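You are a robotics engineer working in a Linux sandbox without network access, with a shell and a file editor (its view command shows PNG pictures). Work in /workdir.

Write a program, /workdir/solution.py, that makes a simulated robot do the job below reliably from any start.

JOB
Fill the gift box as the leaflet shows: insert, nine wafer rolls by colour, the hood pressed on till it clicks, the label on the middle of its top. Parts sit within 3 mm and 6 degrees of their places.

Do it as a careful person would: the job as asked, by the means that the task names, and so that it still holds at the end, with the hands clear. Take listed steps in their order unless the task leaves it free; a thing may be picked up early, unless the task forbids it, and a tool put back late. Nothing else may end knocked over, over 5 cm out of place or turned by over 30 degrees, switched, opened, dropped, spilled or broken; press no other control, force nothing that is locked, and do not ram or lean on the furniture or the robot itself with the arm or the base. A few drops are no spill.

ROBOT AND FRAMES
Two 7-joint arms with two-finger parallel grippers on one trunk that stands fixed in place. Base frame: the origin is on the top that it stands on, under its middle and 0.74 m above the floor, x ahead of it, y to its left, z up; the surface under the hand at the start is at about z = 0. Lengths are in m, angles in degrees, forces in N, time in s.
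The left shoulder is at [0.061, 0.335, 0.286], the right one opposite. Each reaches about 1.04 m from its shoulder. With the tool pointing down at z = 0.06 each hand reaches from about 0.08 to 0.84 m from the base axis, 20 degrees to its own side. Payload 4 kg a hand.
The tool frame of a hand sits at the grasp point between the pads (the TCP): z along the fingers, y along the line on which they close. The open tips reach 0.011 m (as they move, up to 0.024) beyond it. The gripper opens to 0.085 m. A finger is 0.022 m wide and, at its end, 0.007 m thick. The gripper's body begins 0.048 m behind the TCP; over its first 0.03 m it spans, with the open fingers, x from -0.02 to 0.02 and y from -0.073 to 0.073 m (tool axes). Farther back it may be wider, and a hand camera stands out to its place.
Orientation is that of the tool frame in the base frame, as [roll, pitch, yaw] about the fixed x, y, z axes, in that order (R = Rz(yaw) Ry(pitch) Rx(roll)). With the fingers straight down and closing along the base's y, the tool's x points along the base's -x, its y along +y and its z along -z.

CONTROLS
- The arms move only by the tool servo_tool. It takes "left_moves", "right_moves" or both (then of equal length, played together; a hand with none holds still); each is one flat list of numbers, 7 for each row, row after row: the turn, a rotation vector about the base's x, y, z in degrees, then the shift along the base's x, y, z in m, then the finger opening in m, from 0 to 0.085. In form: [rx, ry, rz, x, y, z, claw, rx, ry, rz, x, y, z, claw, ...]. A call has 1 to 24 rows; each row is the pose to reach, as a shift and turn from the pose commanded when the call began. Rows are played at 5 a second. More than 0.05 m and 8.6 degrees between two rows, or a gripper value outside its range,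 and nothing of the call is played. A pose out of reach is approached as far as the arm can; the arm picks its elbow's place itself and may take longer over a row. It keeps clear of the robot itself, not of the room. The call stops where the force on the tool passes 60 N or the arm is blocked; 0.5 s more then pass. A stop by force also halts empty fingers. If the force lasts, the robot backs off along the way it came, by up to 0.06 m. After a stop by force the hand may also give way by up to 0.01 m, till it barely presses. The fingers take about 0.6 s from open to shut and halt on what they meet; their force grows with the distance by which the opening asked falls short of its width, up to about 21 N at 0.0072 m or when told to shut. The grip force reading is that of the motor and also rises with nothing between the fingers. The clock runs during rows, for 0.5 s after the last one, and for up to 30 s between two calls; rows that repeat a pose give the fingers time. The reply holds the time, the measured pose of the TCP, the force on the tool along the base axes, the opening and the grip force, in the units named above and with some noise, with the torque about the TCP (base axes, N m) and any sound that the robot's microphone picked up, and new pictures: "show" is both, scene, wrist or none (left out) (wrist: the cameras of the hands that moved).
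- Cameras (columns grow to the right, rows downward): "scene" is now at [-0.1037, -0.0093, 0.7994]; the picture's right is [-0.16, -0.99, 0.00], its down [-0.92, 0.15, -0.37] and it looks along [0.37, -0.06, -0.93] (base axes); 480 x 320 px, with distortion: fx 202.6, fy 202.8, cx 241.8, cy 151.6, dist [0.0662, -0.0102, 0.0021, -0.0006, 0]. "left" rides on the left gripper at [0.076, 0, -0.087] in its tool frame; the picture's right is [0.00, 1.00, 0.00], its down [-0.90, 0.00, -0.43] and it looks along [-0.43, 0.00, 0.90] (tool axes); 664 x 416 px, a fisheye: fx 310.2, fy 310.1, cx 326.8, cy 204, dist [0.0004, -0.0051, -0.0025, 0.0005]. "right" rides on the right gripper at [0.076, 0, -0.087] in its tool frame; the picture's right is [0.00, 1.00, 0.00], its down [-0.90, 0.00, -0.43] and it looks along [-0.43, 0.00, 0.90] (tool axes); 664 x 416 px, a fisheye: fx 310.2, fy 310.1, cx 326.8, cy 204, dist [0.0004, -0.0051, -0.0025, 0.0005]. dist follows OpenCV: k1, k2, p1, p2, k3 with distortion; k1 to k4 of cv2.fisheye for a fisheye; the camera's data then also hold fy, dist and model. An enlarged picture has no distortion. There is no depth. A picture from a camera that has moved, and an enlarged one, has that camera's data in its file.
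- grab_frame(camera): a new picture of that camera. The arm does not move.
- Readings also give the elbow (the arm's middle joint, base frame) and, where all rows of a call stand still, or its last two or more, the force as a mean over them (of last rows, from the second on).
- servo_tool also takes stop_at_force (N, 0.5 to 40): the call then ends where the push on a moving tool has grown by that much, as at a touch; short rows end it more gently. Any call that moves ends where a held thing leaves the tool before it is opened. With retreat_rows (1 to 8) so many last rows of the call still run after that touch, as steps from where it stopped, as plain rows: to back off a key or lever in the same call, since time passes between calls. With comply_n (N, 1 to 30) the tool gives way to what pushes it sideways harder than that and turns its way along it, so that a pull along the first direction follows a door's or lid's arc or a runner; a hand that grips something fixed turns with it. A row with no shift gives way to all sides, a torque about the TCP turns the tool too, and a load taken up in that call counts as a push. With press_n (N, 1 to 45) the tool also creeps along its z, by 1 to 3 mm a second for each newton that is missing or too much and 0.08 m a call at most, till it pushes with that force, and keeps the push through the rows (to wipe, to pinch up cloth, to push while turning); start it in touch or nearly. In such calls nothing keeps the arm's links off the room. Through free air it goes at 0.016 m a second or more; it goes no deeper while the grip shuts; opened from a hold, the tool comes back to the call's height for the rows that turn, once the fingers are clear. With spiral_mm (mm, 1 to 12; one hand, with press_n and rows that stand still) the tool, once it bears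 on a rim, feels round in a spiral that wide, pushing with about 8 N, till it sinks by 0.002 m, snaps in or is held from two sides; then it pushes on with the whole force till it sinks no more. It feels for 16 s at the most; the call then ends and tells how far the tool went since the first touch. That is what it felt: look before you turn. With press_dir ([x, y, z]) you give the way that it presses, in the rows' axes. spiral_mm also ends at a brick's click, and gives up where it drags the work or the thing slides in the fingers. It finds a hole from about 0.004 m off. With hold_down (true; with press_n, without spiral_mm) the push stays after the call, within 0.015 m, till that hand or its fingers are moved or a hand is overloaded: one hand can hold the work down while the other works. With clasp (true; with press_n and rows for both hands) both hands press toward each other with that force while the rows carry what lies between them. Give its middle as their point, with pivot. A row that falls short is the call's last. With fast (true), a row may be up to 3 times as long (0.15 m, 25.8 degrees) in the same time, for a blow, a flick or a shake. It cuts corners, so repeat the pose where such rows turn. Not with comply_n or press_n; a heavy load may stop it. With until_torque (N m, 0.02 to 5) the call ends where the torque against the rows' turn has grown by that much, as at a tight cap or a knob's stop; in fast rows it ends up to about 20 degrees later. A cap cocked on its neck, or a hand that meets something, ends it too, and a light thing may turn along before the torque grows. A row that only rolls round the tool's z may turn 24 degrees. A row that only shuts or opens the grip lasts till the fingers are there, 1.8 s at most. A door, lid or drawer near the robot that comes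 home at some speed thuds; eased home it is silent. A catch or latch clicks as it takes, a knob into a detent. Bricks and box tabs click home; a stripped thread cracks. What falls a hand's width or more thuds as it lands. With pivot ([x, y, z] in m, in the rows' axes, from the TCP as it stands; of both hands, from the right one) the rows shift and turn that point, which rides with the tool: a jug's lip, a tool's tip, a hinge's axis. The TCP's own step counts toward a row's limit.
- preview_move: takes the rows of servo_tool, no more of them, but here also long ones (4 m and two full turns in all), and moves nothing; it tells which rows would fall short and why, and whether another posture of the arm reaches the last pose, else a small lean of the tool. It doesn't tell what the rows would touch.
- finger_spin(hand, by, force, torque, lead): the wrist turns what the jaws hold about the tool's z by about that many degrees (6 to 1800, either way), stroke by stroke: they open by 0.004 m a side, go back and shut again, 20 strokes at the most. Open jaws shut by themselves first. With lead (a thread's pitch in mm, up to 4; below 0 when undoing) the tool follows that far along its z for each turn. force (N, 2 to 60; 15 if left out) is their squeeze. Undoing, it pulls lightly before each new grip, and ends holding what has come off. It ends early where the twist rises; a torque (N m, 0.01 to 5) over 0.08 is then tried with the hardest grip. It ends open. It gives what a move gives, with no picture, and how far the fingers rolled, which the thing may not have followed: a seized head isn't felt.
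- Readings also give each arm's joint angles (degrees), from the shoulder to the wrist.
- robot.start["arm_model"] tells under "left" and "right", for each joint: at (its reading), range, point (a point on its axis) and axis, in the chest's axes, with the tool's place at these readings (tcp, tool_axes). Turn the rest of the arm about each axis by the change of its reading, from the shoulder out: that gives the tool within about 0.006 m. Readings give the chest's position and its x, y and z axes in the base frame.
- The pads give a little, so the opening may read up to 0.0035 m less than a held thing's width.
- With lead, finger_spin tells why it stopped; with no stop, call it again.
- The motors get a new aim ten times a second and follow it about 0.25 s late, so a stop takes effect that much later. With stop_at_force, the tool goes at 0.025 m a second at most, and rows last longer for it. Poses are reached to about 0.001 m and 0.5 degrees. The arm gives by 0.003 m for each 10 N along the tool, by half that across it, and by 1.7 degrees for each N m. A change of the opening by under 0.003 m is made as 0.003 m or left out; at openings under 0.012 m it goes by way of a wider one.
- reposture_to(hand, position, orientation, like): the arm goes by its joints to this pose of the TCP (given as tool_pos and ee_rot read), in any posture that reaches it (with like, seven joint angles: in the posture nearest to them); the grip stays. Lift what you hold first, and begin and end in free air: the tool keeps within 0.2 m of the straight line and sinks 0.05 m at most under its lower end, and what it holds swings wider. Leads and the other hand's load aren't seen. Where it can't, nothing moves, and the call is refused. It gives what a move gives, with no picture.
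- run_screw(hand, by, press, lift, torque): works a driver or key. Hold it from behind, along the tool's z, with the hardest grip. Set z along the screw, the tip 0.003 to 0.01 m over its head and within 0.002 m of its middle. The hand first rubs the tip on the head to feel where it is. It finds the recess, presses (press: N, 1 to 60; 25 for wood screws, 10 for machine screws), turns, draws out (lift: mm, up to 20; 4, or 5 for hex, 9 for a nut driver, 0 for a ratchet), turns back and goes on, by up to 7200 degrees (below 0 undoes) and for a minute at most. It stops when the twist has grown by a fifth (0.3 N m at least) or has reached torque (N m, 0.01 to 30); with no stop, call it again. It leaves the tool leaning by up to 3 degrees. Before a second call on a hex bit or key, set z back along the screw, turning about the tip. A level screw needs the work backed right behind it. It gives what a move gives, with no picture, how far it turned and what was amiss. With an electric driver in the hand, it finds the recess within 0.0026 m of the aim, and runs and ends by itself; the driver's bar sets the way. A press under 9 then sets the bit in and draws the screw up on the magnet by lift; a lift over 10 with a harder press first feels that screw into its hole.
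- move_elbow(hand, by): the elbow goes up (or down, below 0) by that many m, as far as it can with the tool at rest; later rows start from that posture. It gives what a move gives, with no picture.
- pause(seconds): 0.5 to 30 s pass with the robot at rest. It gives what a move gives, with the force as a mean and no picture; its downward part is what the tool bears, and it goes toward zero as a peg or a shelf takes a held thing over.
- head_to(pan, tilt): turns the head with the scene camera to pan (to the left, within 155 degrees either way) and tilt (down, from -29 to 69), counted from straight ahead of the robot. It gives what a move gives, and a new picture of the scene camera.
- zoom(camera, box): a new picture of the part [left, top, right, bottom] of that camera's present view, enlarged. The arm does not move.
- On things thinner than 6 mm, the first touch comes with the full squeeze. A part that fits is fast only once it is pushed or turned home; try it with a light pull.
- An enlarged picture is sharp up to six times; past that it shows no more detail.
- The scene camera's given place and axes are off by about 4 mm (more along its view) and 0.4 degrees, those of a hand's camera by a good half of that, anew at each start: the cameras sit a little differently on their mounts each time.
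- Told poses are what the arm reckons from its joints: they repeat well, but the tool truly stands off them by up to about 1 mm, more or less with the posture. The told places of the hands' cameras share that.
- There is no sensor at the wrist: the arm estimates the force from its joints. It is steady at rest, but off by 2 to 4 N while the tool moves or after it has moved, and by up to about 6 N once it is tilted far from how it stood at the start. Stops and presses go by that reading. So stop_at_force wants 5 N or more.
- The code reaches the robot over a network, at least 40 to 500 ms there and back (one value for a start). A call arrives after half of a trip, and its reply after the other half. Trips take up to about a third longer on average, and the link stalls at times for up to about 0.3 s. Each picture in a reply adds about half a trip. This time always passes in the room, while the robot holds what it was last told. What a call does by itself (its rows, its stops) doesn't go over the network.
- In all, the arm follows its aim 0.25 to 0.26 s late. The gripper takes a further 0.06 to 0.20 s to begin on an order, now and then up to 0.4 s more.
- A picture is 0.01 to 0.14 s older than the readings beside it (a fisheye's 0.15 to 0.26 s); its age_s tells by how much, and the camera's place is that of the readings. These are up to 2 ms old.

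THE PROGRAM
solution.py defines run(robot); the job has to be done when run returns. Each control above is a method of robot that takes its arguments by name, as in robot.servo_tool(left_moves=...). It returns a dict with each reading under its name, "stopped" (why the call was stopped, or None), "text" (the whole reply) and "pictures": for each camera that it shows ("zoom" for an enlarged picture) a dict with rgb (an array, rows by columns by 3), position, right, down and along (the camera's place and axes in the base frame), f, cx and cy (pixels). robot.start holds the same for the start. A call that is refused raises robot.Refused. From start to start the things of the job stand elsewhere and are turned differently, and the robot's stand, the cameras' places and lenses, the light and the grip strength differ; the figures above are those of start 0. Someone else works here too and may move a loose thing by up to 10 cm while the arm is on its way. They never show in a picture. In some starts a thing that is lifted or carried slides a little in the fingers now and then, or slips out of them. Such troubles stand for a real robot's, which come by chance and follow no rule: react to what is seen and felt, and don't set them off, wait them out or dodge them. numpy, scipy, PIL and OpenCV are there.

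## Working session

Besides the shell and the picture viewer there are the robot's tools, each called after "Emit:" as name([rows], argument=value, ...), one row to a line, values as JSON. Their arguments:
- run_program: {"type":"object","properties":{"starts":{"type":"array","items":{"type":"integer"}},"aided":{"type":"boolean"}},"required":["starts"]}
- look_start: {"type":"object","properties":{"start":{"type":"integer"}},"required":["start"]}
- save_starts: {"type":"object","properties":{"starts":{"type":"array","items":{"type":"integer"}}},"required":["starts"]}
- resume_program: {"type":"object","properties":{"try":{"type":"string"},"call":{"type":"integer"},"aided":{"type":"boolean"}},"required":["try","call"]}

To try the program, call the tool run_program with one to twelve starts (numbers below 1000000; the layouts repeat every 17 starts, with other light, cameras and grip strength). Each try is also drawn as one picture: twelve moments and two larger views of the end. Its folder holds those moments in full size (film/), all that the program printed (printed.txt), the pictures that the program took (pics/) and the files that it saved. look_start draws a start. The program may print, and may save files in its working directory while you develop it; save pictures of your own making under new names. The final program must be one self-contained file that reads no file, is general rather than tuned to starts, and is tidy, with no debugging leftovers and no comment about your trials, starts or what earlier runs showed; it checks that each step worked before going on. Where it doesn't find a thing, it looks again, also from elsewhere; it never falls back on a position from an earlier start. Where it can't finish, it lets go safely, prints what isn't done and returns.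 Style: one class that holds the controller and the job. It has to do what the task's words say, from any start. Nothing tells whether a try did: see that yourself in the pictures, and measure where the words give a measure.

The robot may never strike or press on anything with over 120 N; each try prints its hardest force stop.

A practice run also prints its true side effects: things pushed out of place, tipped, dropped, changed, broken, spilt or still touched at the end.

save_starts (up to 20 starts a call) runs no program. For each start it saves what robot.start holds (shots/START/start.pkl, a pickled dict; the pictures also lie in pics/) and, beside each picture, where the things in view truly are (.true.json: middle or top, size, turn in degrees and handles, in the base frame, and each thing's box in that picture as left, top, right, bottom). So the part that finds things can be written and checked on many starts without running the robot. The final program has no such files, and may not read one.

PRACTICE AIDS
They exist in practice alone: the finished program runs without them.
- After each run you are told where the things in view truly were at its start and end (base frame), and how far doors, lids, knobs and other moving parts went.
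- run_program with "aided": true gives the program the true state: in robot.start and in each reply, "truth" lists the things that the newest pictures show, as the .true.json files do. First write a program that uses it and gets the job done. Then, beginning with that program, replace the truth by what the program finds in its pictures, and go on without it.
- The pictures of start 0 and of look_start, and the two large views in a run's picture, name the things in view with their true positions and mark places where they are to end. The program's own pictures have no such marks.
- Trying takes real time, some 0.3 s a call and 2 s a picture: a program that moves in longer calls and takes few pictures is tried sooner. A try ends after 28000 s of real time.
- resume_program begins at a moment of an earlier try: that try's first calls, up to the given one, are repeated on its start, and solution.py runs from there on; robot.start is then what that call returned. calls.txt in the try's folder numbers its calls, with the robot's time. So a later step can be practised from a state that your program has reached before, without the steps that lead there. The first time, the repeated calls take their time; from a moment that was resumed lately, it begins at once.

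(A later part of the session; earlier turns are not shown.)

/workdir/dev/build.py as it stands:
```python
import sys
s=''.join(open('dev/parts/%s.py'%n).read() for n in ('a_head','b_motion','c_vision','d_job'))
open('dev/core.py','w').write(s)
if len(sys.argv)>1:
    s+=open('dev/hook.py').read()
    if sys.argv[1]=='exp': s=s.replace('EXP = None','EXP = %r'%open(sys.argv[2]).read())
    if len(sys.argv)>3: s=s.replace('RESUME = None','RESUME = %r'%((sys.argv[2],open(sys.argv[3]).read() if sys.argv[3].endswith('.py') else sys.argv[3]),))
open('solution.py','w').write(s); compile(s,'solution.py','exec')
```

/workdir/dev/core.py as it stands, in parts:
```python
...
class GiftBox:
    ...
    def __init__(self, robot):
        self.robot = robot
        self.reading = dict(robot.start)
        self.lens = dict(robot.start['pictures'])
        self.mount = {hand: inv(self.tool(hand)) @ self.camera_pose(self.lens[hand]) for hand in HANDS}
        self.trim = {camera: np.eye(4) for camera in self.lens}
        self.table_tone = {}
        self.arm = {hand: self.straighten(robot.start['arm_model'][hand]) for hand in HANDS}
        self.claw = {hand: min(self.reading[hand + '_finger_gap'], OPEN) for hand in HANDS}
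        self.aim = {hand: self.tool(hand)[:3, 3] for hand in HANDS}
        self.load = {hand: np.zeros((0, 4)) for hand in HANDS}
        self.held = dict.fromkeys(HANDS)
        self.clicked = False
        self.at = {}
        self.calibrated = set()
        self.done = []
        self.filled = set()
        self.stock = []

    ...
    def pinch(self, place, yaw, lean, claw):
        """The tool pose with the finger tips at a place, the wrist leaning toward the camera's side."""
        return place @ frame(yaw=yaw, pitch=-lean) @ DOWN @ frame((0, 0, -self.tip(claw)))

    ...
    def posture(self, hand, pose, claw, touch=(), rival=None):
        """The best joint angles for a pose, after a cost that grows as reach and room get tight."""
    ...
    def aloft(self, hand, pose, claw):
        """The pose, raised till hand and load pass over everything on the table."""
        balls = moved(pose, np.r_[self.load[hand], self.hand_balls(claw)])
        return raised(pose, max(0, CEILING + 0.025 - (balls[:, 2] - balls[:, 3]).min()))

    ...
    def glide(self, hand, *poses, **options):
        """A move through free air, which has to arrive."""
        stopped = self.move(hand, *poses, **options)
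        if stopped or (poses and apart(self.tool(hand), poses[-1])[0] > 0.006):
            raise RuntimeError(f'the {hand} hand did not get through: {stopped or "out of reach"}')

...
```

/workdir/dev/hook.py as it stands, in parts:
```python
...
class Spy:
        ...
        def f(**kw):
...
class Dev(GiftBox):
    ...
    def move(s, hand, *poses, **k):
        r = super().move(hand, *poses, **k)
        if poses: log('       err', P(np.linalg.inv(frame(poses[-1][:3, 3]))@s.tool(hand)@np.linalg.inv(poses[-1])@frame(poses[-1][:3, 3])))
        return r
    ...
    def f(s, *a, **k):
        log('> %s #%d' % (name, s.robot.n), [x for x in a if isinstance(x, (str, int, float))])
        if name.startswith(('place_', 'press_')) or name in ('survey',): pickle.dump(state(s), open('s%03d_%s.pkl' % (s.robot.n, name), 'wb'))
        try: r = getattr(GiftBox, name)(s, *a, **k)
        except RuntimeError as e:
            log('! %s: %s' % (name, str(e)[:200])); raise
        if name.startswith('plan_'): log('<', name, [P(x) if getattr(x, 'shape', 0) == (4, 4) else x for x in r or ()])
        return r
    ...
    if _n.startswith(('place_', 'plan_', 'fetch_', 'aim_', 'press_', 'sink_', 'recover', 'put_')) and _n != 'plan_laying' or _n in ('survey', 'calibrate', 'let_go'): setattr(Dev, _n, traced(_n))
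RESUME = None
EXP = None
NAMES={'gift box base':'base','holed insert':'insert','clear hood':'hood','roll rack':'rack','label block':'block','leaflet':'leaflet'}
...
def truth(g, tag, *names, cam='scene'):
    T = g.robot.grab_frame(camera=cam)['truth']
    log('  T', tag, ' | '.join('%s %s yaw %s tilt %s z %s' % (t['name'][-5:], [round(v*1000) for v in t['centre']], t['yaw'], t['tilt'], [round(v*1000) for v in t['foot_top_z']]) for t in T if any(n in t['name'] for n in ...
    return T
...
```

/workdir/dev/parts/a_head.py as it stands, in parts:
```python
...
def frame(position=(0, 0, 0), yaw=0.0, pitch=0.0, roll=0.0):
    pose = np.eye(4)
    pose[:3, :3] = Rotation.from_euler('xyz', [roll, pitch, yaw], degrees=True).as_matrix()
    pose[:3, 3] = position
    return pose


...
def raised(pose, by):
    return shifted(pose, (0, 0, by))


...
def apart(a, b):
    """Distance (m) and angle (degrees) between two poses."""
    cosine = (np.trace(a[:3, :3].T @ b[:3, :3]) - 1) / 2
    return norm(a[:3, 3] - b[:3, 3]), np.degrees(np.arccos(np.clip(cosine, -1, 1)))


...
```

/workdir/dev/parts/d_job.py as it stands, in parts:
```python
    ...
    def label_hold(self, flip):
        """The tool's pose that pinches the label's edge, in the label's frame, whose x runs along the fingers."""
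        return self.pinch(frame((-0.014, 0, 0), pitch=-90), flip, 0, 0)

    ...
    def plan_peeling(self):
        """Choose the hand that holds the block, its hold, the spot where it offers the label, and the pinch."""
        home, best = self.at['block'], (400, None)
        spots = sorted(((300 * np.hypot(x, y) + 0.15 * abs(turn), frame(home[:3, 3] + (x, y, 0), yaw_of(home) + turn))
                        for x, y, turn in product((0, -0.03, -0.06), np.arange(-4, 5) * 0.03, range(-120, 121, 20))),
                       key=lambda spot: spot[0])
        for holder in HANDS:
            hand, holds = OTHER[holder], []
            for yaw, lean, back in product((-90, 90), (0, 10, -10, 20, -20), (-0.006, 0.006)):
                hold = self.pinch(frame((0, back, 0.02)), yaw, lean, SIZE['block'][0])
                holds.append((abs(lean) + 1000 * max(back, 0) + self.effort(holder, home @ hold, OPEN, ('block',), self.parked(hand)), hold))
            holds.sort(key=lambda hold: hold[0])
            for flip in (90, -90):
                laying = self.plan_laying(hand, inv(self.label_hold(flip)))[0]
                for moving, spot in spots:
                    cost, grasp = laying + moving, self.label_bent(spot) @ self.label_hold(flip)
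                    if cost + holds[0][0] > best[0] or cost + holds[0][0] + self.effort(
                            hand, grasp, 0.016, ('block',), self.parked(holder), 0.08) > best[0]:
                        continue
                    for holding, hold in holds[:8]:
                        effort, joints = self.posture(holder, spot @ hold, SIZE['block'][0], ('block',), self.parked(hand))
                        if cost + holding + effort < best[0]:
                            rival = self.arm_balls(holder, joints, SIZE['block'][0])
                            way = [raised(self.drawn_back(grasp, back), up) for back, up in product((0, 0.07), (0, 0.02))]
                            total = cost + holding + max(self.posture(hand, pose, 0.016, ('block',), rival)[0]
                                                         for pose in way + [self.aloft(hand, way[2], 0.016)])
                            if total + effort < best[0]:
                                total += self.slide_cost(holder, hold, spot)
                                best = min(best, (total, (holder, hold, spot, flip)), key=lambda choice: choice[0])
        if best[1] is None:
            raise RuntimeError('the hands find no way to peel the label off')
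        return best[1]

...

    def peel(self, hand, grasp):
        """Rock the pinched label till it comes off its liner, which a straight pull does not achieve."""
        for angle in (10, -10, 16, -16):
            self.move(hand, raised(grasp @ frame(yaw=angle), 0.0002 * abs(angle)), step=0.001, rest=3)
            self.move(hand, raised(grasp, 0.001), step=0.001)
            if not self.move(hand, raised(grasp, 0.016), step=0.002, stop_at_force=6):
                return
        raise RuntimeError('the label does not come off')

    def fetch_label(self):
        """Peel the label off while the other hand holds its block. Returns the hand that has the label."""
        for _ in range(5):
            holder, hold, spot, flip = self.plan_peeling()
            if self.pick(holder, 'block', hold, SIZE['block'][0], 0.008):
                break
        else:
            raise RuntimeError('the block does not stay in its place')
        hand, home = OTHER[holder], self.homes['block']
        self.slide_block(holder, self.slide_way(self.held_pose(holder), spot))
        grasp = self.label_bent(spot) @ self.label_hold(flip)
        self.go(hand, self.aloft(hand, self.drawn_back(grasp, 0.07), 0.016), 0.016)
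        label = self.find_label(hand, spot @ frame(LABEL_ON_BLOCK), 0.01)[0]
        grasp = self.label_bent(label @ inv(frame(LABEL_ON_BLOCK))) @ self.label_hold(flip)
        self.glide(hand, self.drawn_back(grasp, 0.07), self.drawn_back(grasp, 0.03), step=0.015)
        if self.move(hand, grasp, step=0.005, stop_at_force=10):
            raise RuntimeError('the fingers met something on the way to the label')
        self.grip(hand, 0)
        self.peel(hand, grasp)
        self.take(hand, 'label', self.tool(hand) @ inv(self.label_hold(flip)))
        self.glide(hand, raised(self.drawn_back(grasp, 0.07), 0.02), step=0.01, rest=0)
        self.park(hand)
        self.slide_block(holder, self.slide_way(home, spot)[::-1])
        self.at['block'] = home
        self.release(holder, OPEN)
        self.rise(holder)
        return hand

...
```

View /tmp/m.png

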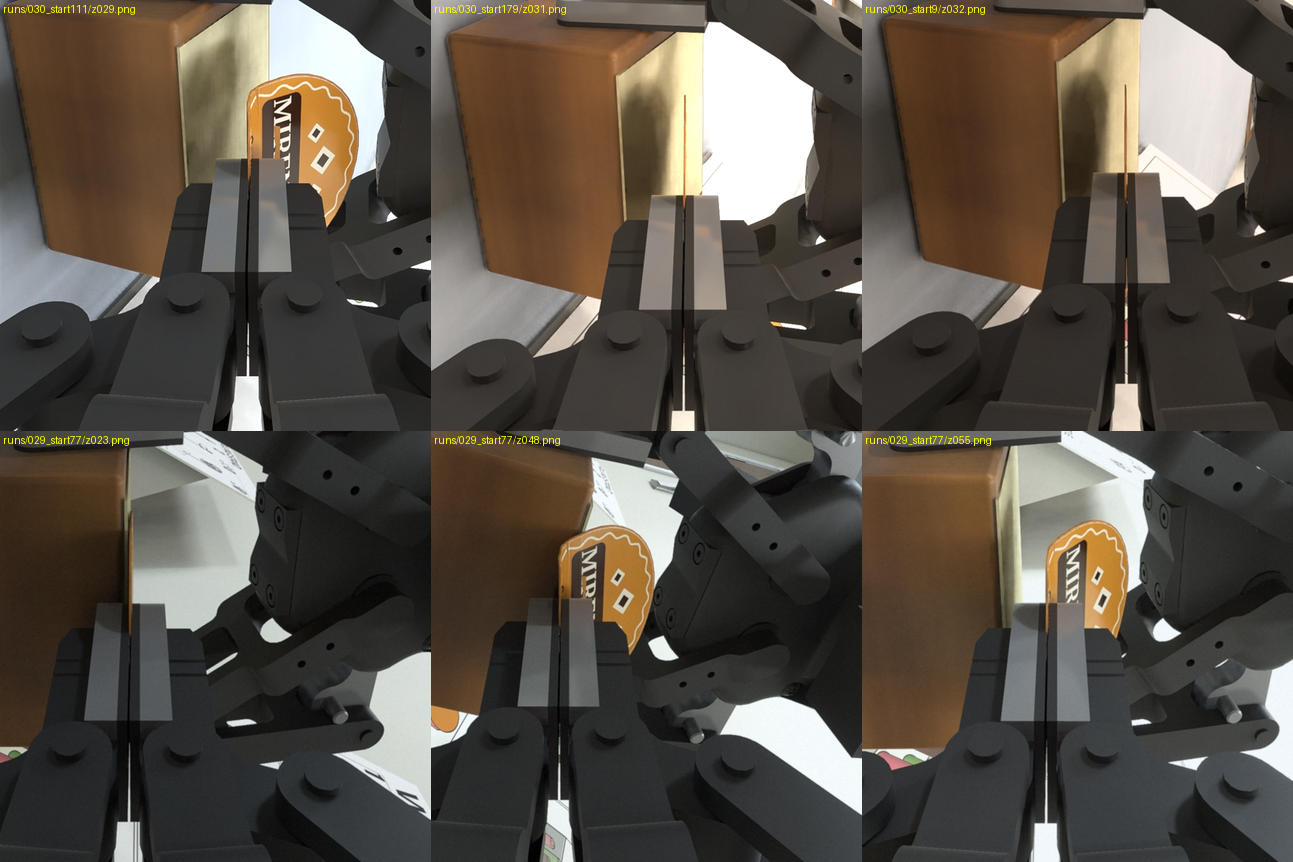

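```bash
cd /workdir
python - <<'EOF'
p='/workdir/dev/parts/d_job.py'; s=open(p).read()
i=s.index("    def peel(self"); j=s.index("    def fetch_label(self")
s=s[:i]+'''    def peel(self, hand, grasp):
        """Rock the pinched label till it comes off its liner, which a straight pull does not achieve.

        While it sticks, each tilt pries the fingers apart. It is kept lifted, so that it can't stick again.
        """
        for angle, side in product((6, 8, 11, 14, 18, 24), (1, -1, 1, -1)):
            rocked = raised(grasp, 0.0022 + 0.00015 * angle) @ frame(yaw=side * angle)
            if self.move(hand, rocked, rest=3):
                break
            self.aim[hand] = rocked[:3, 3]
            if self.reading[hand + '_finger_gap'] < 0.0009:
                return self.glide(hand, raised(rocked, 0.004), raised(grasp, 0.016), step=0.004)
        raise RuntimeError('the label does not come off')

'''+s[j:]
s=s.replace("return self.pinch(frame((-0.014, 0, 0), pitch=-90), flip, 0, 0)","return self.pinch(frame((-0.011, 0, 0), pitch=-90), flip, 0, 0)")
s=s.replace("for yaw, lean, back in product((-90, 90), (0, 10, -10, 20, -20), (-0.006, 0.006)):","for yaw, lean, back in product((-90, 90), (0, 10, -10, 20, -20), (-0.014, -0.004, 0.006)):")
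s=s.replace("1000 * max(back, 0) +","600 * (back + 0.014) +")
s=s.replace("holds[:8]","holds[:12]")
s=s.replace("""                            total = cost + holding + max(self.posture(hand, pose, 0.016, ('block',), rival)[0]
                                                         for pose in way + [self.aloft(hand, way[2], 0.016)])""","""                            way += [self.aloft(hand, way[2], 0.016), grasp @ frame(yaw=18), grasp @ frame(yaw=-18)]
                            total = cost + holding + max(self.posture(hand, pose, 0.016, ('block',), rival)[0] for pose in way)""")
open(p,'w').write(s)
p='/workdir/dev/parts/a_head.py'; s=open(p).read()
s=s.replace("        self.at = {}\n","        self.at = {}\n        self.homes = {}\n"); open(p,'w').write(s)
p='/workdir/dev/hook.py'; s=open(p).read()
s=s.replace("RESUME = None\n","""SKIP = False
def _rolls(s, colour, f=Dev.place_rolls):
    if not SKIP: f(s, colour)
Dev.place_rolls = _rolls
def _mv(g, hand, *a, _m=Dev.move, **k):
    r = _m(g, hand, *a, **k)
    if 'truth' in g.robot.start and 'hood' in g.done and (g.claw[hand] < .008 or any(h and h.name == 'label' for h in g.held.values())): truth(g, '', 'label', 'hood')
    return r
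Dev.move = _mv
RESUME = None
""",1)
open(p,'w').write(s)
p='/workdir/dev/build.py'; s=open(p).read()
s=s.replace("import sys","import sys, os").replace("    if sys.argv[1]=='exp'","    if os.environ.get('SKIP'): s=s.replace('SKIP = False','SKIP = True')\n    if sys.argv[1]=='exp'")
open(p,'w').write(s)
EOF
python dev/build.py; cat dev/sim.py dev/p6.py; time python dev/p6.py 2>&1 | cut -c1-200
```

```text
"""offline planner harness"""
import pickle, json, glob, time, sys
exec(open('dev/core.py').read())
np.set_printoptions(precision=3, suppress=True, linewidth=190)
NAMES={'gift box base':'base','holed insert':'insert','clear hood':'hood','roll rack':'rack','label block':'block','leaflet':'leaflet'}
class R:
    class Refused(Exception): pass
def layout(i):
    r=R(); r.start=pickle.load(open('shots/%d/start.pkl'%i,'rb')); g=GiftBox(r)
    for f in glob.glob('shots/%d/pics/*.true.json'%i):
        T=json.load(open(f)); T=T['things'] if isinstance(T,dict) else T
        for t in T:
            if t['name'] in NAMES: g.at[NAMES[t['name']]]=frame([*t['centre'][:2],0],t['yaw'])
    g.stock=['pink','pink','green','pink','chocolate','green','pink','chocolate','green']
    return g
def setq(g,hand,q):
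    T=g.forward(hand,q)[1]; g.reading[hand+'_joint angles']=list(q); g.reading[hand+'_tool_pos']=list(T[:3,3]); g.reading[hand+'_ee_rot']=list(Rotation.from_matrix(T[:3,:3]).as_euler('xyz',degrees=True))
def parked(g):
    for h in HANDS: setq(g,h,g.inverse(h,frame(PARK[h][0],PARK[h][1])@DOWN)[0])
def lean_of(hold): return -round(np.degrees(np.arctan2(hold[2,0],-hold[2,2])))
exec(open('dev/sim.py').read())
for i in [int(a) for a in sys.argv[1:]] or range(17):
    g=layout(i); parked(g); g.stock=[]; g.filled=set(range(9)); g.at['insert']=g.seat('insert',0); g.at['hood']=g.seat('hood',0)
    t=time.time()
    try: holder,hold,spot,flip=g.plan_peeling()
    except RuntimeError as e: print(i,e); continue
    t=time.time()-t; home=g.at['block']; hand=OTHER[holder]
    c,heading,pin=g.plan_laying(hand,inv(g.label_hold(flip)))
    ch,q=g.posture(holder,spot@hold,.07,('block',),g.parked(hand)); rival=g.arm_balls(holder,q,.07); grasp=g.label_bent(spot)@g.label_hold(flip)
    cp,qp=g.posture(hand,grasp,.016,('block',),rival)
    print('%2d holder %s yaw %4.0f lean %3d back %.0f move'%(i,holder[0],yaw_of(hold@DOWN),lean_of(hold),1000*carry(hold,(0,0,g.tip(.07)))[1]),((spot-home)[:2,3]*100).round(),'turn %4.0f flip %d'%((yaw_of(spot)-yaw_of(home)+180)%360-180,flip),'home %.0f slide %.0f pinch %.0f'%(g.effort(holder,home@hold,OPEN,('block',),g.parked(hand)),g.slide_cost(holder,hold,spot),cp),qp.round(),'lay %.0f head %d'%(c,heading),'%.0fs'%t,flush=True)
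 0 holder r yaw   90 lean   0 back -4 move [0. 0.] turn  -60 flip 90 home 16 slide 25 pinch 26 [-22.  66.   0. 135.  88. -69. 112.] lay 68 head 120 9s
 1 holder l yaw  -90 lean   0 back -4 move [0. 0.] turn   80 flip 90 home 16 slide 23 pinch 28 [ -8.  64.   0. 124. -94.  70.  98.] lay 30 head 90 9s
 2 holder r yaw  -90 lean   0 back -4 move [0. 0.] turn -100 flip 90 home 16 slide 23 pinch 25 [-17.  67.   0. 137.  85. -70. 116.] lay 30 head 270 6s
 3 holder r yaw  -90 lean   0 back 6 move [0. 6.] turn -120 flip 90 home 17 slide 24 pinch 18 [-14.  63.   0. 120. -63.  69. -87.] lay 97 head 315 9s
 4 holder r yaw  -90 lean   0 back -4 move [0. 0.] turn -100 flip 90 home 16 slide 23 pinch 24 [ -5.  63.   0. 122.  87. -70.  96.] lay 30 head 90 15s
 5 holder r yaw   90 lean   0 back -4 move [0. 3.] turn  -60 flip 90 home 17 slide 26 pinch 24 [-41.  67.   0. 136. -84.  66. -65.] lay 69 head 60 13s
 6 holder r yaw   90 lean   0 back -4 move [0. 0.] turn  -80 flip 90 home 16 slide 29 pinch 24 [-15.  65.   0. 130. -82.  67. -74.] lay 77 head 300 7s
 7 holder l yaw   90 lean   0 back -4 move [-3. -3.] turn  100 flip -90 home 24 slide 47 pinch 28 [-11.  65.   0. 129. -78.  66. -75.] lay 70 head 240 5s
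 8 holder l yaw   90 lean -10 back -14 move [0. 0.] turn   80 flip -90 home 20 slide 34 pinch 23 [  4.  63.   0. 124.  79. -71.  97.] lay 32 head 90 7s
 9 holder r yaw   90 lean   0 back -4 move [0. 0.] turn  -60 flip 90 home 16 slide 24 pinch 25 [ -2.  65.   0. 132.  66. -76. 107.] lay 30 head 270 22s
10 holder r yaw   90 lean -10 back -14 move [0. 9.] turn  -80 flip 90 home 29 slide 39 pinch 21 [-23.  63.   0. 120. -72.  69. -87.] lay 52 head 75 15s
11 holder r yaw   90 lean   0 back -4 move [0. 0.] turn  -60 flip 90 home 16 slide 24 pinch 26 [-17.  67.   0. 136.  84. -71. 114.] lay 52 head 105 8s
12 holder l yaw  -90 lean   0 back -4 move [0. 0.] turn  100 flip 90 home 16 slide 23 pinch 34 [ 21.  63.   0. 120.  65. -71. -87.] lay 55 head 105 12s
13 holder r yaw   90 lean   0 back -4 move [0. 0.] turn -100 flip 90 home 16 slide 28 pinch 33 [-22.  63.   0. 124. -69.  67. -83.] lay 33 head 90 9s
14 holder r yaw   90 lean   0 back 6 move [ 0. 12.] turn  -60 flip 90 home 39 slide 35 pinch 19 [-32.  66.   0. 135.  85. -70. 113.] lay 29 head 270 19s
15 holder r yaw   90 lean   0 back -4 move [0. 0.] turn  -80 flip -90 home 16 slide 38 pinch 24 [-20.  65.   0. 130. -85.  68. 105.] lay 33 head 90 15s
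16 holder r yaw  -90 lean   0 back -4 move [0. 0.] turn  -60 flip 90 home 16 slide 23 pinch 26 [ -4.  63.   0. 115. -82.  70. -92.] lay 50 head 75 20s
real	3m22.610s
user	3m22.608s
sys	0m0.080s
```

```bash
cd /workdir; SKIP=1 python dev/build.py dev
```

```text
(no output)
```

Emit:
run_program(starts=[0,9,10,14], aided=true)

```text
start 0: the program ran to its end; ended at 116 s after 47 calls; force stops 0; side effects: gift insert is still touched; picture: runs/031_start0/film.png
truly, at the start (base frame, m): gift box base middle [0.246, -0.003, 0.01], turned 116.0 degrees; holed insert middle [0.193, 0.294, 0.015], turned -115.0 degrees; pink wafer roll middle [0.215, -0.168, 0.048], turned -90.0 degrees; pink wafer roll middle [0.215, -0.22, 0.048], turned -90.0 degrees; pink wafer roll middle [0.215, -0.272, 0.048], turned -90.0 degrees; pink wafer roll middle [0.265, -0.168, 0.048], turned -90.0 degrees; chocolate wafer roll middle [0.265, -0.22, 0.048], turned -90.0 degrees; chocolate wafer roll middle [0.265, -0.272, 0.048], turned -90.0 degrees; green wafer roll middle [0.315, -0.168, 0.048], turned -90.0 degrees; green wafer roll middle [0.315, -0.22, 0.048], turned -90.0 degrees; green wafer roll middle [0.315, -0.272, 0.048], turned -90.0 degrees; gift label middle [0.385, 0.103, 0.046], turned -104.0 degrees; clear hood middle [0.309, 0.214, 0.043], turned -93.0 degrees; leaflet middle [0.58, -0.001, 0.133], turned -88.0 degrees; label block middle [0.41, 0.097, 0.023], turned -104.0 degrees; roll rack middle [0.265, -0.22, 0.015], turned -90.0 degrees
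truly, at the end (base frame, m): gift box base middle [0.246, -0.003, 0.01], turned 116.0 degrees; holed insert middle [0.193, 0.293, 0.015], turned -115.0 degrees; pink wafer roll middle [0.215, -0.168, 0.048], turned -90.0 degrees; pink wafer roll middle [0.215, -0.22, 0.048], turned -90.0 degrees; pink wafer roll middle [0.215, -0.272, 0.048], turned -90.0 degrees; pink wafer roll middle [0.265, -0.168, 0.048], turned -90.0 degrees; chocolate wafer roll middle [0.265, -0.22, 0.048], turned -90.0 degrees; chocolate wafer roll middle [0.265, -0.272, 0.048], turned -90.0 degrees; green wafer roll middle [0.315, -0.168, 0.048], turned -90.0 degrees; green wafer roll middle [0.315, -0.22, 0.048], turned -90.0 degrees; green wafer roll middle [0.315, -0.272, 0.048], turned -90.0 degrees; gift label middle [0.385, 0.103, 0.046], turned -104.0 degrees; clear hood middle [0.309, 0.214, 0.043], turned -93.0 degrees; tea towel middle [0.224, 0.57, 0.023], its own corners [[0.286, 0.671, 0.034], [0.172, 0.653, 0.001], [0.217, 0.522, 0.058], [0.32, 0.506, 0.005]], 26% lying open; label block middle [0.41, 0.097, 0.023], turned -104.0 degrees
n pick
    self.seize(hand, name, self.at[name], width - squeeze)
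    ~~~~~~~~~~^^^^^^^^^^^^^^^^^^^^^^^^^^^^^^^^^^^^^^^^^^^^
  File "solution.py", line 889, in seize
    self.take(hand, name, pose)
    ~~~~~~~~~^^^^^^^^^^^^^^^^^^
  File "solution.py", line 873, in take
    self.homes.setdefault(name, home)
    ^^^^^^^^^^
AttributeError: 'Dev' object has no attribute 'homes'. Did you mean: 'hole'?

start 9: the program ran to its end; ended at 113 s after 47 calls; force stops 0; side effects: gift insert is still touched; picture: runs/031_start9/film.png
truly, at the start (base frame, m): gift box base middle [0.311, -0.084, 0.01], turned -28.0 degrees; holed insert middle [0.245, 0.183, 0.015], turned 78.0 degrees; pink wafer roll middle [0.265, -0.268, 0.048], turned -90.0 degrees; pink wafer roll middle [0.265, -0.32, 0.048], turned -90.0 degrees; pink wafer roll middle [0.265, -0.372, 0.048], turned -90.0 degrees; pink wafer roll middle [0.315, -0.268, 0.048], turned -90.0 degrees; chocolate wafer roll middle [0.315, -0.32, 0.048], turned -90.0 degrees; chocolate wafer roll middle [0.315, -0.372, 0.048], turned -90.0 degrees; green wafer roll middle [0.365, -0.268, 0.048], turned -90.0 degrees; green wafer roll middle [0.365, -0.32, 0.048], turned -90.0 degrees; green wafer roll middle [0.365, -0.372, 0.048], turned -90.0 degrees; gift label middle [0.448, 0.015, 0.046], turned -99.0 degrees; clear hood middle [0.35, 0.142, 0.043], turned -99.0 degrees; leaflet middle [0.644, -0.021, 0.133], turned -90.0 degrees; label block middle [0.474, 0.011, 0.023], turned -99.0 degrees; roll rack middle [0.315, -0.32, 0.015], turned -90.0 degrees
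truly, at the end (base frame, m): gift box base middle [0.311, -0.084, 0.01], turned -28.0 degrees; holed insert middle [0.245, 0.184, 0.015], turned 78.0 degrees; pink wafer roll middle [0.265, -0.268, 0.048], turned -90.0 degrees; pink wafer roll middle [0.265, -0.32, 0.048], turned -90.0 degrees; pink wafer roll middle [0.265, -0.372, 0.048], turned -90.0 degrees; pink wafer roll middle [0.315, -0.268, 0.048], turned -90.0 degrees; chocolate wafer roll middle [0.315, -0.32, 0.048], turned -90.0 degrees; chocolate wafer roll middle [0.315, -0.372, 0.048], turned -90.0 degrees; green wafer roll middle [0.365, -0.268, 0.048], turned -90.0 degrees; green wafer roll middle [0.365, -0.32, 0.048], turned -90.0 degrees; green wafer roll middle [0.365, -0.372, 0.048], turned -90.0 degrees; gift label middle [0.448, 0.015, 0.046], turned -99.0 degrees; clear hood middle [0.35, 0.142, 0.043], turned -99.0 degrees; label block middle [0.474, 0.011, 0.023], turned -99.0 degrees; tea towel middle [0.274, 0.47, 0.023], its own corners [[0.336, 0.571, 0.034], [0.222, 0.553, 0.001], [0.267, 0.422, 0.058], [0.37, 0.406, 0.005]], 26% lying open; leaflet middle [0.644, -0.021, 0.133], turned -90.0 degrees
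n pick
    self.seize(hand, name, self.at[name], width - squeeze)
    ~~~~~~~~~~^^^^^^^^^^^^^^^^^^^^^^^^^^^^^^^^^^^^^^^^^^^^
  File "solution.py", line 889, in seize
    self.take(hand, name, pose)
    ~~~~~~~~~^^^^^^^^^^^^^^^^^^
  File "solution.py", line 873, in take
    self.homes.setdefault(name, home)
    ^^^^^^^^^^
AttributeError: 'Dev' object has no attribute 'homes'. Did you mean: 'hole'?

start 10: the program ran to its end; ended at 117 s after 47 calls; force stops 0; side effects: gift insert is still touched; picture: runs/031_start10/film.png
truly, at the start (base frame, m): gift box base middle [0.269, 0.012, 0.01], turned 178.0 degrees; holed insert middle [0.202, 0.268, 0.015], turned 119.0 degrees; pink wafer roll middle [0.215, -0.168, 0.048], turned -90.0 degrees; pink wafer roll middle [0.215, -0.22, 0.048], turned -90.0 degrees; pink wafer roll middle [0.215, -0.272, 0.048], turned -90.0 degrees; pink wafer roll middle [0.265, -0.168, 0.048], turned -90.0 degrees; chocolate wafer roll middle [0.265, -0.22, 0.048], turned -90.0 degrees; chocolate wafer roll middle [0.265, -0.272, 0.048], turned -90.0 degrees; green wafer roll middle [0.315, -0.168, 0.048], turned -90.0 degrees; green wafer roll middle [0.315, -0.22, 0.048], turned -90.0 degrees; green wafer roll middle [0.315, -0.272, 0.048], turned -90.0 degrees; gift label middle [0.387, 0.034, 0.046], turned -96.0 degrees; clear hood middle [0.338, 0.235, 0.043], turned -82.0 degrees; leaflet middle [0.567, -0.002, 0.133], turned -88.0 degrees; label block middle [0.412, 0.032, 0.023], turned -96.0 degrees; roll rack middle [0.265, -0.22, 0.015], turned -90.0 degrees
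truly, at the end (base frame, m): gift box base middle [0.269, 0.012, 0.01], turned 178.0 degrees; holed insert middle [0.202, 0.268, 0.015], turned 119.0 degrees; pink wafer roll middle [0.215, -0.168, 0.048], turned -90.0 degrees; pink wafer roll middle [0.215, -0.22, 0.048], turned -90.0 degrees; pink wafer roll middle [0.215, -0.272, 0.048], turned -90.0 degrees; pink wafer roll middle [0.265, -0.168, 0.048], turned -90.0 degrees; chocolate wafer roll middle [0.265, -0.22, 0.048], turned -90.0 degrees; chocolate wafer roll middle [0.265, -0.272, 0.048], turned -90.0 degrees; green wafer roll middle [0.315, -0.168, 0.048], turned -90.0 degrees; green wafer roll middle [0.315, -0.22, 0.048], turned -90.0 degrees; green wafer roll middle [0.315, -0.272, 0.048], turned -90.0 degrees; gift label middle [0.387, 0.034, 0.046], turned -96.0 degrees; clear hood middle [0.338, 0.235, 0.043], turned -82.0 degrees; tea towel middle [0.224, 0.57, 0.023], its own corners [[0.286, 0.671, 0.034], [0.172, 0.653, 0.001], [0.217, 0.522, 0.058], [0.32, 0.506, 0.005]], 26% lying open; label block middle [0.412, 0.032, 0.023], turned -96.0 degrees; leaflet middle [0.567, -0.002, 0.133], turned -88.0 degrees
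n pick
    self.seize(hand, name, self.at[name], width - squeeze)
    ~~~~~~~~~~^^^^^^^^^^^^^^^^^^^^^^^^^^^^^^^^^^^^^^^^^^^^
  File "solution.py", line 889, in seize
    self.take(hand, name, pose)
    ~~~~~~~~~^^^^^^^^^^^^^^^^^^
  File "solution.py", line 873, in take
    self.homes.setdefault(name, home)
    ^^^^^^^^^^
AttributeError: 'Dev' object has no attribute 'homes'. Did you mean: 'hole'?

start 14: the program ran to its end; ended at 144 s after 64 calls; force stops 0; side effects: gift hood is still touched; picture: runs/031_start14/film.png
truly, at the start (base frame, m): gift box base middle [0.32, 0.041, 0.01], turned -10.0 degrees; holed insert middle [0.243, 0.205, 0.015], turned -96.0 degrees; pink wafer roll middle [0.261, -0.17, 0.048], turned -89.0 degrees; pink wafer roll middle [0.262, -0.222, 0.048], turned -89.0 degrees; pink wafer roll middle [0.262, -0.274, 0.048], turned -89.0 degrees; pink wafer roll middle [0.311, -0.169, 0.048], turned -89.0 degrees; chocolate wafer roll middle [0.312, -0.221, 0.048], turned -89.0 degrees; chocolate wafer roll middle [0.312, -0.273, 0.048], turned -89.0 degrees; green wafer roll middle [0.361, -0.169, 0.048], turned -89.0 degrees; green wafer roll middle [0.362, -0.221, 0.048], turned -89.0 degrees; green wafer roll middle [0.362, -0.273, 0.048], turned -89.0 degrees; gift label middle [0.433, 0.047, 0.046], turned -91.0 degrees; clear hood middle [0.356, 0.249, 0.043], turned -93.0 degrees; label block middle [0.459, 0.046, 0.023], turned -91.0 degrees; leaflet middle [0.608, -0.006, 0.133], turned -91.0 degrees; roll rack middle [0.312, -0.221, 0.015], turned -89.0 degrees
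truly, at the end (base frame, m): gift box base middle [0.32, 0.041, 0.01], turned -10.0 degrees; holed insert middle [0.268, 0.27, 0.015], turned -96.0 degrees; pink wafer roll middle [0.261, -0.17, 0.048], turned -89.0 degrees; pink wafer roll middle [0.262, -0.222, 0.048], turned -89.0 degrees; pink wafer roll middle [0.262, -0.274, 0.048], turned -89.0 degrees; pink wafer roll middle [0.311, -0.169, 0.048], turned -89.0 degrees; chocolate wafer roll middle [0.312, -0.221, 0.048], turned -89.0 degrees; chocolate wafer roll middle [0.312, -0.273, 0.048], turned -89.0 degrees; green wafer roll middle [0.361, -0.169, 0.048], turned -89.0 degrees; green wafer roll middle [0.362, -0.221, 0.048], turned -89.0 degrees; green wafer roll middle [0.362, -0.273, 0.048], turned -89.0 degrees; gift label middle [0.433, 0.047, 0.046], turned -91.0 degrees; clear hood middle [0.357, 0.249, 0.043], turned -93.0 degrees; label block middle [0.459, 0.046, 0.023], turned -91.0 degrees; tea towel middle [0.274, 0.57, 0.023], its own corners [[0.336, 0.671, 0.034], [0.222, 0.653, 0.001], [0.267, 0.522, 0.058], [0.37, 0.506, 0.005]], 26% lying open; leaflet middle [0.608, -0.006, 0.133], turned -91.0 degrees
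n pick
    self.seize(hand, name, self.at[name], width - squeeze)
    ~~~~~~~~~~^^^^^^^^^^^^^^^^^^^^^^^^^^^^^^^^^^^^^^^^^^^^
  File "solution.py", line 889, in seize
    self.take(hand, name, pose)
    ~~~~~~~~~^^^^^^^^^^^^^^^^^^
  File "solution.py", line 873, in take
    self.homes.setdefault(name, home)
    ^^^^^^^^^^
AttributeError: 'Dev' object has no attribute 'homes'. Did you mean: 'hole'?
```

```bash
cd /workdir; sed -i 's/^        self.at = {}$/        self.at = {}\n        self.homes = {}/' dev/parts/b_motion.py; grep -n "homes" dev/parts/*; SKIP=1 python dev/build.py dev; grep -v "  err\|^  #" runs/031_start14/log.txt | cut -c1-150 | tail -32
```

```text
dev/parts/b_motion.py:18:        self.homes = {}
dev/parts/d_job.py:141:        self.homes.setdefault(name, home)
dev/parts/d_job.py:545:        hand, home = OTHER[holder], self.homes['block']
  File "solution.py", line 1381, in attempt
    step(*arguments)
    ~~~~^^^^^^^^^^^^
  File "solution.py", line 1468, in f
    try: r = getattr(GiftBox, name)(s, *a, **k)
             ~~~~~~~~~~~~~~~~~~~~~~^^^^^^^^^^^^
  File "solution.py", line 1018, in place_insert
    hand, turn = self.fetch_part('insert')
                 ~~~~~~~~~~~~~~~^^^^^^^^^^
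  File "solution.py", line 1468, in f
    try: r = getattr(GiftBox, name)(s, *a, **k)
             ~~~~~~~~~~~~~~~~~~~~~~^^^^^^^^^^^^
  File "solution.py", line 977, in fetch_part
    self.put_down(self.fetch_part('hood')[0])
                  ~~~~~~~~~~~~~~~^^^^^^^^
  File "solution.py", line 1468, in f
    try: r = getattr(GiftBox, name)(s, *a, **k)
             ~~~~~~~~~~~~~~~~~~~~~~^^^^^^^^^^^^
  File "solution.py", line 982, in fetch_part
    if self.pick(hand, name, hold, SIZE[name][1], SQUEEZE):
       ~~~~~~~~~^^^^^^^^^^^^^^^^^^^^^^^^^^^^^^^^^^^^^^^^^^
  File "solution.py", line 910, in pick
    self.seize(hand, name, self.at[name], width - squeeze)
    ~~~~~~~~~~^^^^^^^^^^^^^^^^^^^^^^^^^^^^^^^^^^^^^^^^^^^^
  File "solution.py", line 889, in seize
    self.take(hand, name, pose)
    ~~~~~~~~~^^^^^^^^^^^^^^^^^^
  File "solution.py", line 873, in take
    self.homes.setdefault(name, home)
    ^^^^^^^^^^
AttributeError: 'Dev' object has no attribute 'homes'. Did you mean: 'hole'?
```

Emit:
run_program(starts=[0,9,10,14], aided=true)

```text
start 0: the program ran to its end; ended at 428 s after 257 calls; force stops 0; side effects: none; picture: runs/032_start0/film.png
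truly, at the start (base frame, m): gift box base middle [0.246, -0.003, 0.01], turned 116.0 degrees; holed insert middle [0.193, 0.294, 0.015], turned -115.0 degrees; pink wafer roll middle [0.215, -0.168, 0.048], turned -90.0 degrees; pink wafer roll middle [0.215, -0.22, 0.048], turned -90.0 degrees; pink wafer roll middle [0.215, -0.272, 0.048], turned -90.0 degrees; pink wafer roll middle [0.265, -0.168, 0.048], turned -90.0 degrees; chocolate wafer roll middle [0.265, -0.22, 0.048], turned -90.0 degrees; chocolate wafer roll middle [0.265, -0.272, 0.048], turned -90.0 degrees; green wafer roll middle [0.315, -0.168, 0.048], turned -90.0 degrees; green wafer roll middle [0.315, -0.22, 0.048], turned -90.0 degrees; green wafer roll middle [0.315, -0.272, 0.048], turned -90.0 degrees; gift label middle [0.385, 0.103, 0.046], turned -104.0 degrees; clear hood middle [0.309, 0.214, 0.043], turned -93.0 degrees; leaflet middle [0.58, -0.001, 0.133], turned -88.0 degrees; label block middle [0.41, 0.097, 0.023], turned -104.0 degrees; roll rack middle [0.265, -0.22, 0.015], turned -90.0 degrees
truly, at the end (base frame, m): gift box base middle [0.246, -0.003, 0.01], turned 116.0 degrees; holed insert middle [0.246, -0.003, 0.019], turned 116.0 degrees; pink wafer roll middle [0.215, -0.168, 0.048], turned -90.0 degrees; pink wafer roll middle [0.215, -0.22, 0.048], turned -90.0 degrees; pink wafer roll middle [0.215, -0.272, 0.048], turned -90.0 degrees; pink wafer roll middle [0.265, -0.168, 0.048], turned -90.0 degrees; chocolate wafer roll middle [0.265, -0.22, 0.048], turned -90.0 degrees; chocolate wafer roll middle [0.265, -0.272, 0.048], turned -90.0 degrees; green wafer roll middle [0.315, -0.168, 0.048], turned -90.0 degrees; green wafer roll middle [0.315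, -0.22, 0.048], turned -90.0 degrees; green wafer roll middle [0.315, -0.272, 0.048], turned -90.0 degrees; gift label middle [0.248, -0.001, 0.096], turned 128.0 degrees; clear hood middle [0.246, -0.003, 0.053], turned 116.0 degrees; tea towel middle [0.224, 0.57, 0.023], its own corners [[0.286, 0.671, 0.034], [0.172, 0.653, 0.001], [0.217, 0.522, 0.058], [0.32, 0.506, 0.005]], 26% lying open; roll rack middle [0.265, -0.22, 0.015], turned -90.0 degrees
Trouble: the label is not where it should be.
Trouble: not found: block.
Trouble: not found: block.
Trouble: not found: block.
Not done: label

start 9: the program ran to its end; ended at 433 s after 255 calls; force stops 0; side effects: none; picture: runs/032_start9/film.png
truly, at the start (base frame, m): gift box base middle [0.311, -0.084, 0.01], turned -28.0 degrees; holed insert middle [0.245, 0.183, 0.015], turned 78.0 degrees; pink wafer roll middle [0.265, -0.268, 0.048], turned -90.0 degrees; pink wafer roll middle [0.265, -0.32, 0.048], turned -90.0 degrees; pink wafer roll middle [0.265, -0.372, 0.048], turned -90.0 degrees; pink wafer roll middle [0.315, -0.268, 0.048], turned -90.0 degrees; chocolate wafer roll middle [0.315, -0.32, 0.048], turned -90.0 degrees; chocolate wafer roll middle [0.315, -0.372, 0.048], turned -90.0 degrees; green wafer roll middle [0.365, -0.268, 0.048], turned -90.0 degrees; green wafer roll middle [0.365, -0.32, 0.048], turned -90.0 degrees; green wafer roll middle [0.365, -0.372, 0.048], turned -90.0 degrees; gift label middle [0.448, 0.015, 0.046], turned -99.0 degrees; clear hood middle [0.35, 0.142, 0.043], turned -99.0 degrees; leaflet middle [0.644, -0.021, 0.133], turned -90.0 degrees; label block middle [0.474, 0.011, 0.023], turned -99.0 degrees; roll rack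 middle [0.315, -0.32, 0.015], turned -90.0 degrees
truly, at the end (base frame, m): gift box base middle [0.312, -0.085, 0.01], turned -28.0 degrees; holed insert middle [0.312, -0.086, 0.019], turned 153.0 degrees; pink wafer roll middle [0.265, -0.268, 0.048], turned -90.0 degrees; pink wafer roll middle [0.265, -0.32, 0.048], turned -90.0 degrees; pink wafer roll middle [0.265, -0.372, 0.048], turned -90.0 degrees; pink wafer roll middle [0.315, -0.268, 0.048], turned -90.0 degrees; chocolate wafer roll middle [0.315, -0.32, 0.048], turned -90.0 degrees; chocolate wafer roll middle [0.315, -0.372, 0.048], turned -90.0 degrees; green wafer roll middle [0.365, -0.268, 0.048], turned -90.0 degrees; green wafer roll middle [0.365, -0.32, 0.048], turned -90.0 degrees; green wafer roll middle [0.365, -0.372, 0.048], turned -90.0 degrees; gift label middle [0.313, -0.084, 0.096], turned 153.0 degrees; clear hood middle [0.312, -0.085, 0.053], turned 152.0 degrees; tea towel middle [0.274, 0.47, 0.023], its own corners [[0.336, 0.571, 0.034], [0.222, 0.553, 0.001], [0.267, 0.422, 0.058], [0.37, 0.406, 0.005]], 26% lying open; roll rack middle [0.315, -0.32, 0.015], turned -90.0 degrees
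Trouble: the label is not where it should be.
Trouble: not found: insert, block.
Trouble: not found: insert, block.
Trouble: not found: insert, block.
Not done: label

start 10: the program ran to its end; ended at 273 s after 139 calls; force stops 0; side effects: none; picture: runs/032_start10/film.png
truly, at the start (base frame, m): gift box base middle [0.269, 0.012, 0.01], turned 178.0 degrees; holed insert middle [0.202, 0.268, 0.015], turned 119.0 degrees; pink wafer roll middle [0.215, -0.168, 0.048], turned -90.0 degrees; pink wafer roll middle [0.215, -0.22, 0.048], turned -90.0 degrees; pink wafer roll middle [0.215, -0.272, 0.048], turned -90.0 degrees; pink wafer roll middle [0.265, -0.168, 0.048], turned -90.0 degrees; chocolate wafer roll middle [0.265, -0.22, 0.048], turned -90.0 degrees; chocolate wafer roll middle [0.265, -0.272, 0.048], turned -90.0 degrees; green wafer roll middle [0.315, -0.168, 0.048], turned -90.0 degrees; green wafer roll middle [0.315, -0.22, 0.048], turned -90.0 degrees; green wafer roll middle [0.315, -0.272, 0.048], turned -90.0 degrees; gift label middle [0.387, 0.034, 0.046], turned -96.0 degrees; clear hood middle [0.338, 0.235, 0.043], turned -82.0 degrees; leaflet middle [0.567, -0.002, 0.133], turned -88.0 degrees; label block middle [0.412, 0.032, 0.023], turned -96.0 degrees; roll rack middle [0.265, -0.22, 0.015], turned -90.0 degrees
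truly, at the end (base frame, m): gift box base middle [0.267, 0.012, 0.01], turned 178.0 degrees; holed insert middle [0.266, 0.011, 0.019], turned -2.0 degrees; pink wafer roll middle [0.215, -0.168, 0.048], turned -90.0 degrees; pink wafer roll middle [0.215, -0.22, 0.048], turned -90.0 degrees; pink wafer roll middle [0.215, -0.272, 0.048], turned -90.0 degrees; pink wafer roll middle [0.265, -0.168, 0.048], turned -90.0 degrees; chocolate wafer roll middle [0.265, -0.22, 0.048], turned -90.0 degrees; chocolate wafer roll middle [0.265, -0.272, 0.048], turned -90.0 degrees; green wafer roll middle [0.315, -0.168, 0.048], turned -90.0 degrees; green wafer roll middle [0.315, -0.22, 0.048], turned -90.0 degrees; green wafer roll middle [0.315, -0.272, 0.048], turned -90.0 degrees; gift label middle [0.387, 0.034, 0.046], turned -96.0 degrees; clear hood middle [0.341, 0.231, 0.043], turned -90.0 degrees; tea towel middle [0.224, 0.57, 0.023], its own corners [[0.286, 0.671, 0.034], [0.172, 0.653, 0.001], [0.217, 0.522, 0.058], [0.32, 0.506, 0.005]], 26% lying open; roll rack middle [0.265, -0.22, 0.015], turned -90.0 degrees
Trouble: the right hand did not get through: stopped in row 5 (right hand): the held thing left the tool; the commanded pose is now the measured one.
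Trouble: the hood is not where it was.
Trouble: the hood is not where it was.
Trouble: the hood is not where it was.
Not done: hood, label

start 14: the program ran to its end; ended at 436 s after 214 calls; force stops 0; side effects: none; picture: runs/032_start14/film.png
truly, at the start (base frame, m): gift box base middle [0.32, 0.041, 0.01], turned -10.0 degrees; holed insert middle [0.243, 0.205, 0.015], turned -96.0 degrees; pink wafer roll middle [0.261, -0.17, 0.048], turned -89.0 degrees; pink wafer roll middle [0.262, -0.222, 0.048], turned -89.0 degrees; pink wafer roll middle [0.262, -0.274, 0.048], turned -89.0 degrees; pink wafer roll middle [0.311, -0.169, 0.048], turned -89.0 degrees; chocolate wafer roll middle [0.312, -0.221, 0.048], turned -89.0 degrees; chocolate wafer roll middle [0.312, -0.273, 0.048], turned -89.0 degrees; green wafer roll middle [0.361, -0.169, 0.048], turned -89.0 degrees; green wafer roll middle [0.362, -0.221, 0.048], turned -89.0 degrees; green wafer roll middle [0.362, -0.273, 0.048], turned -89.0 degrees; gift label middle [0.433, 0.047, 0.046], turned -91.0 degrees; clear hood middle [0.356, 0.249, 0.043], turned -93.0 degrees; label block middle [0.459, 0.046, 0.023], turned -91.0 degrees; leaflet middle [0.608, -0.006, 0.133], turned -91.0 degrees; roll rack middle [0.312, -0.221, 0.015], turned -89.0 degrees
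truly, at the end (base frame, m): gift box base middle [0.321, 0.043, 0.01], turned -8.0 degrees; holed insert middle [0.32, 0.043, 0.019], turned -9.0 degrees; pink wafer roll middle [0.261, -0.17, 0.048], turned -89.0 degrees; pink wafer roll middle [0.262, -0.222, 0.048], turned -89.0 degrees; pink wafer roll middle [0.262, -0.274, 0.048], turned -89.0 degrees; pink wafer roll middle [0.311, -0.169, 0.048], turned -89.0 degrees; chocolate wafer roll middle [0.312, -0.221, 0.048], turned -89.0 degrees; chocolate wafer roll middle [0.312, -0.273, 0.048], turned -89.0 degrees; green wafer roll middle [0.361, -0.169, 0.048], turned -89.0 degrees; green wafer roll middle [0.362, -0.221, 0.048], turned -89.0 degrees; green wafer roll middle [0.362, -0.273, 0.048], turned -89.0 degrees; gift label middle [0.322, 0.045, 0.096], turned 170.0 degrees; clear hood middle [0.321, 0.043, 0.053], turned -8.0 degrees; tea towel middle [0.274, 0.57, 0.023], its own corners [[0.336, 0.671, 0.034], [0.222, 0.653, 0.001], [0.267, 0.522, 0.058], [0.37, 0.506, 0.005]], 26% lying open; roll rack middle [0.312, -0.221, 0.015], turned -89.0 degrees
Trouble: the hands find no way to peel the label off.
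The gift box is filled, shut and labelled.
```

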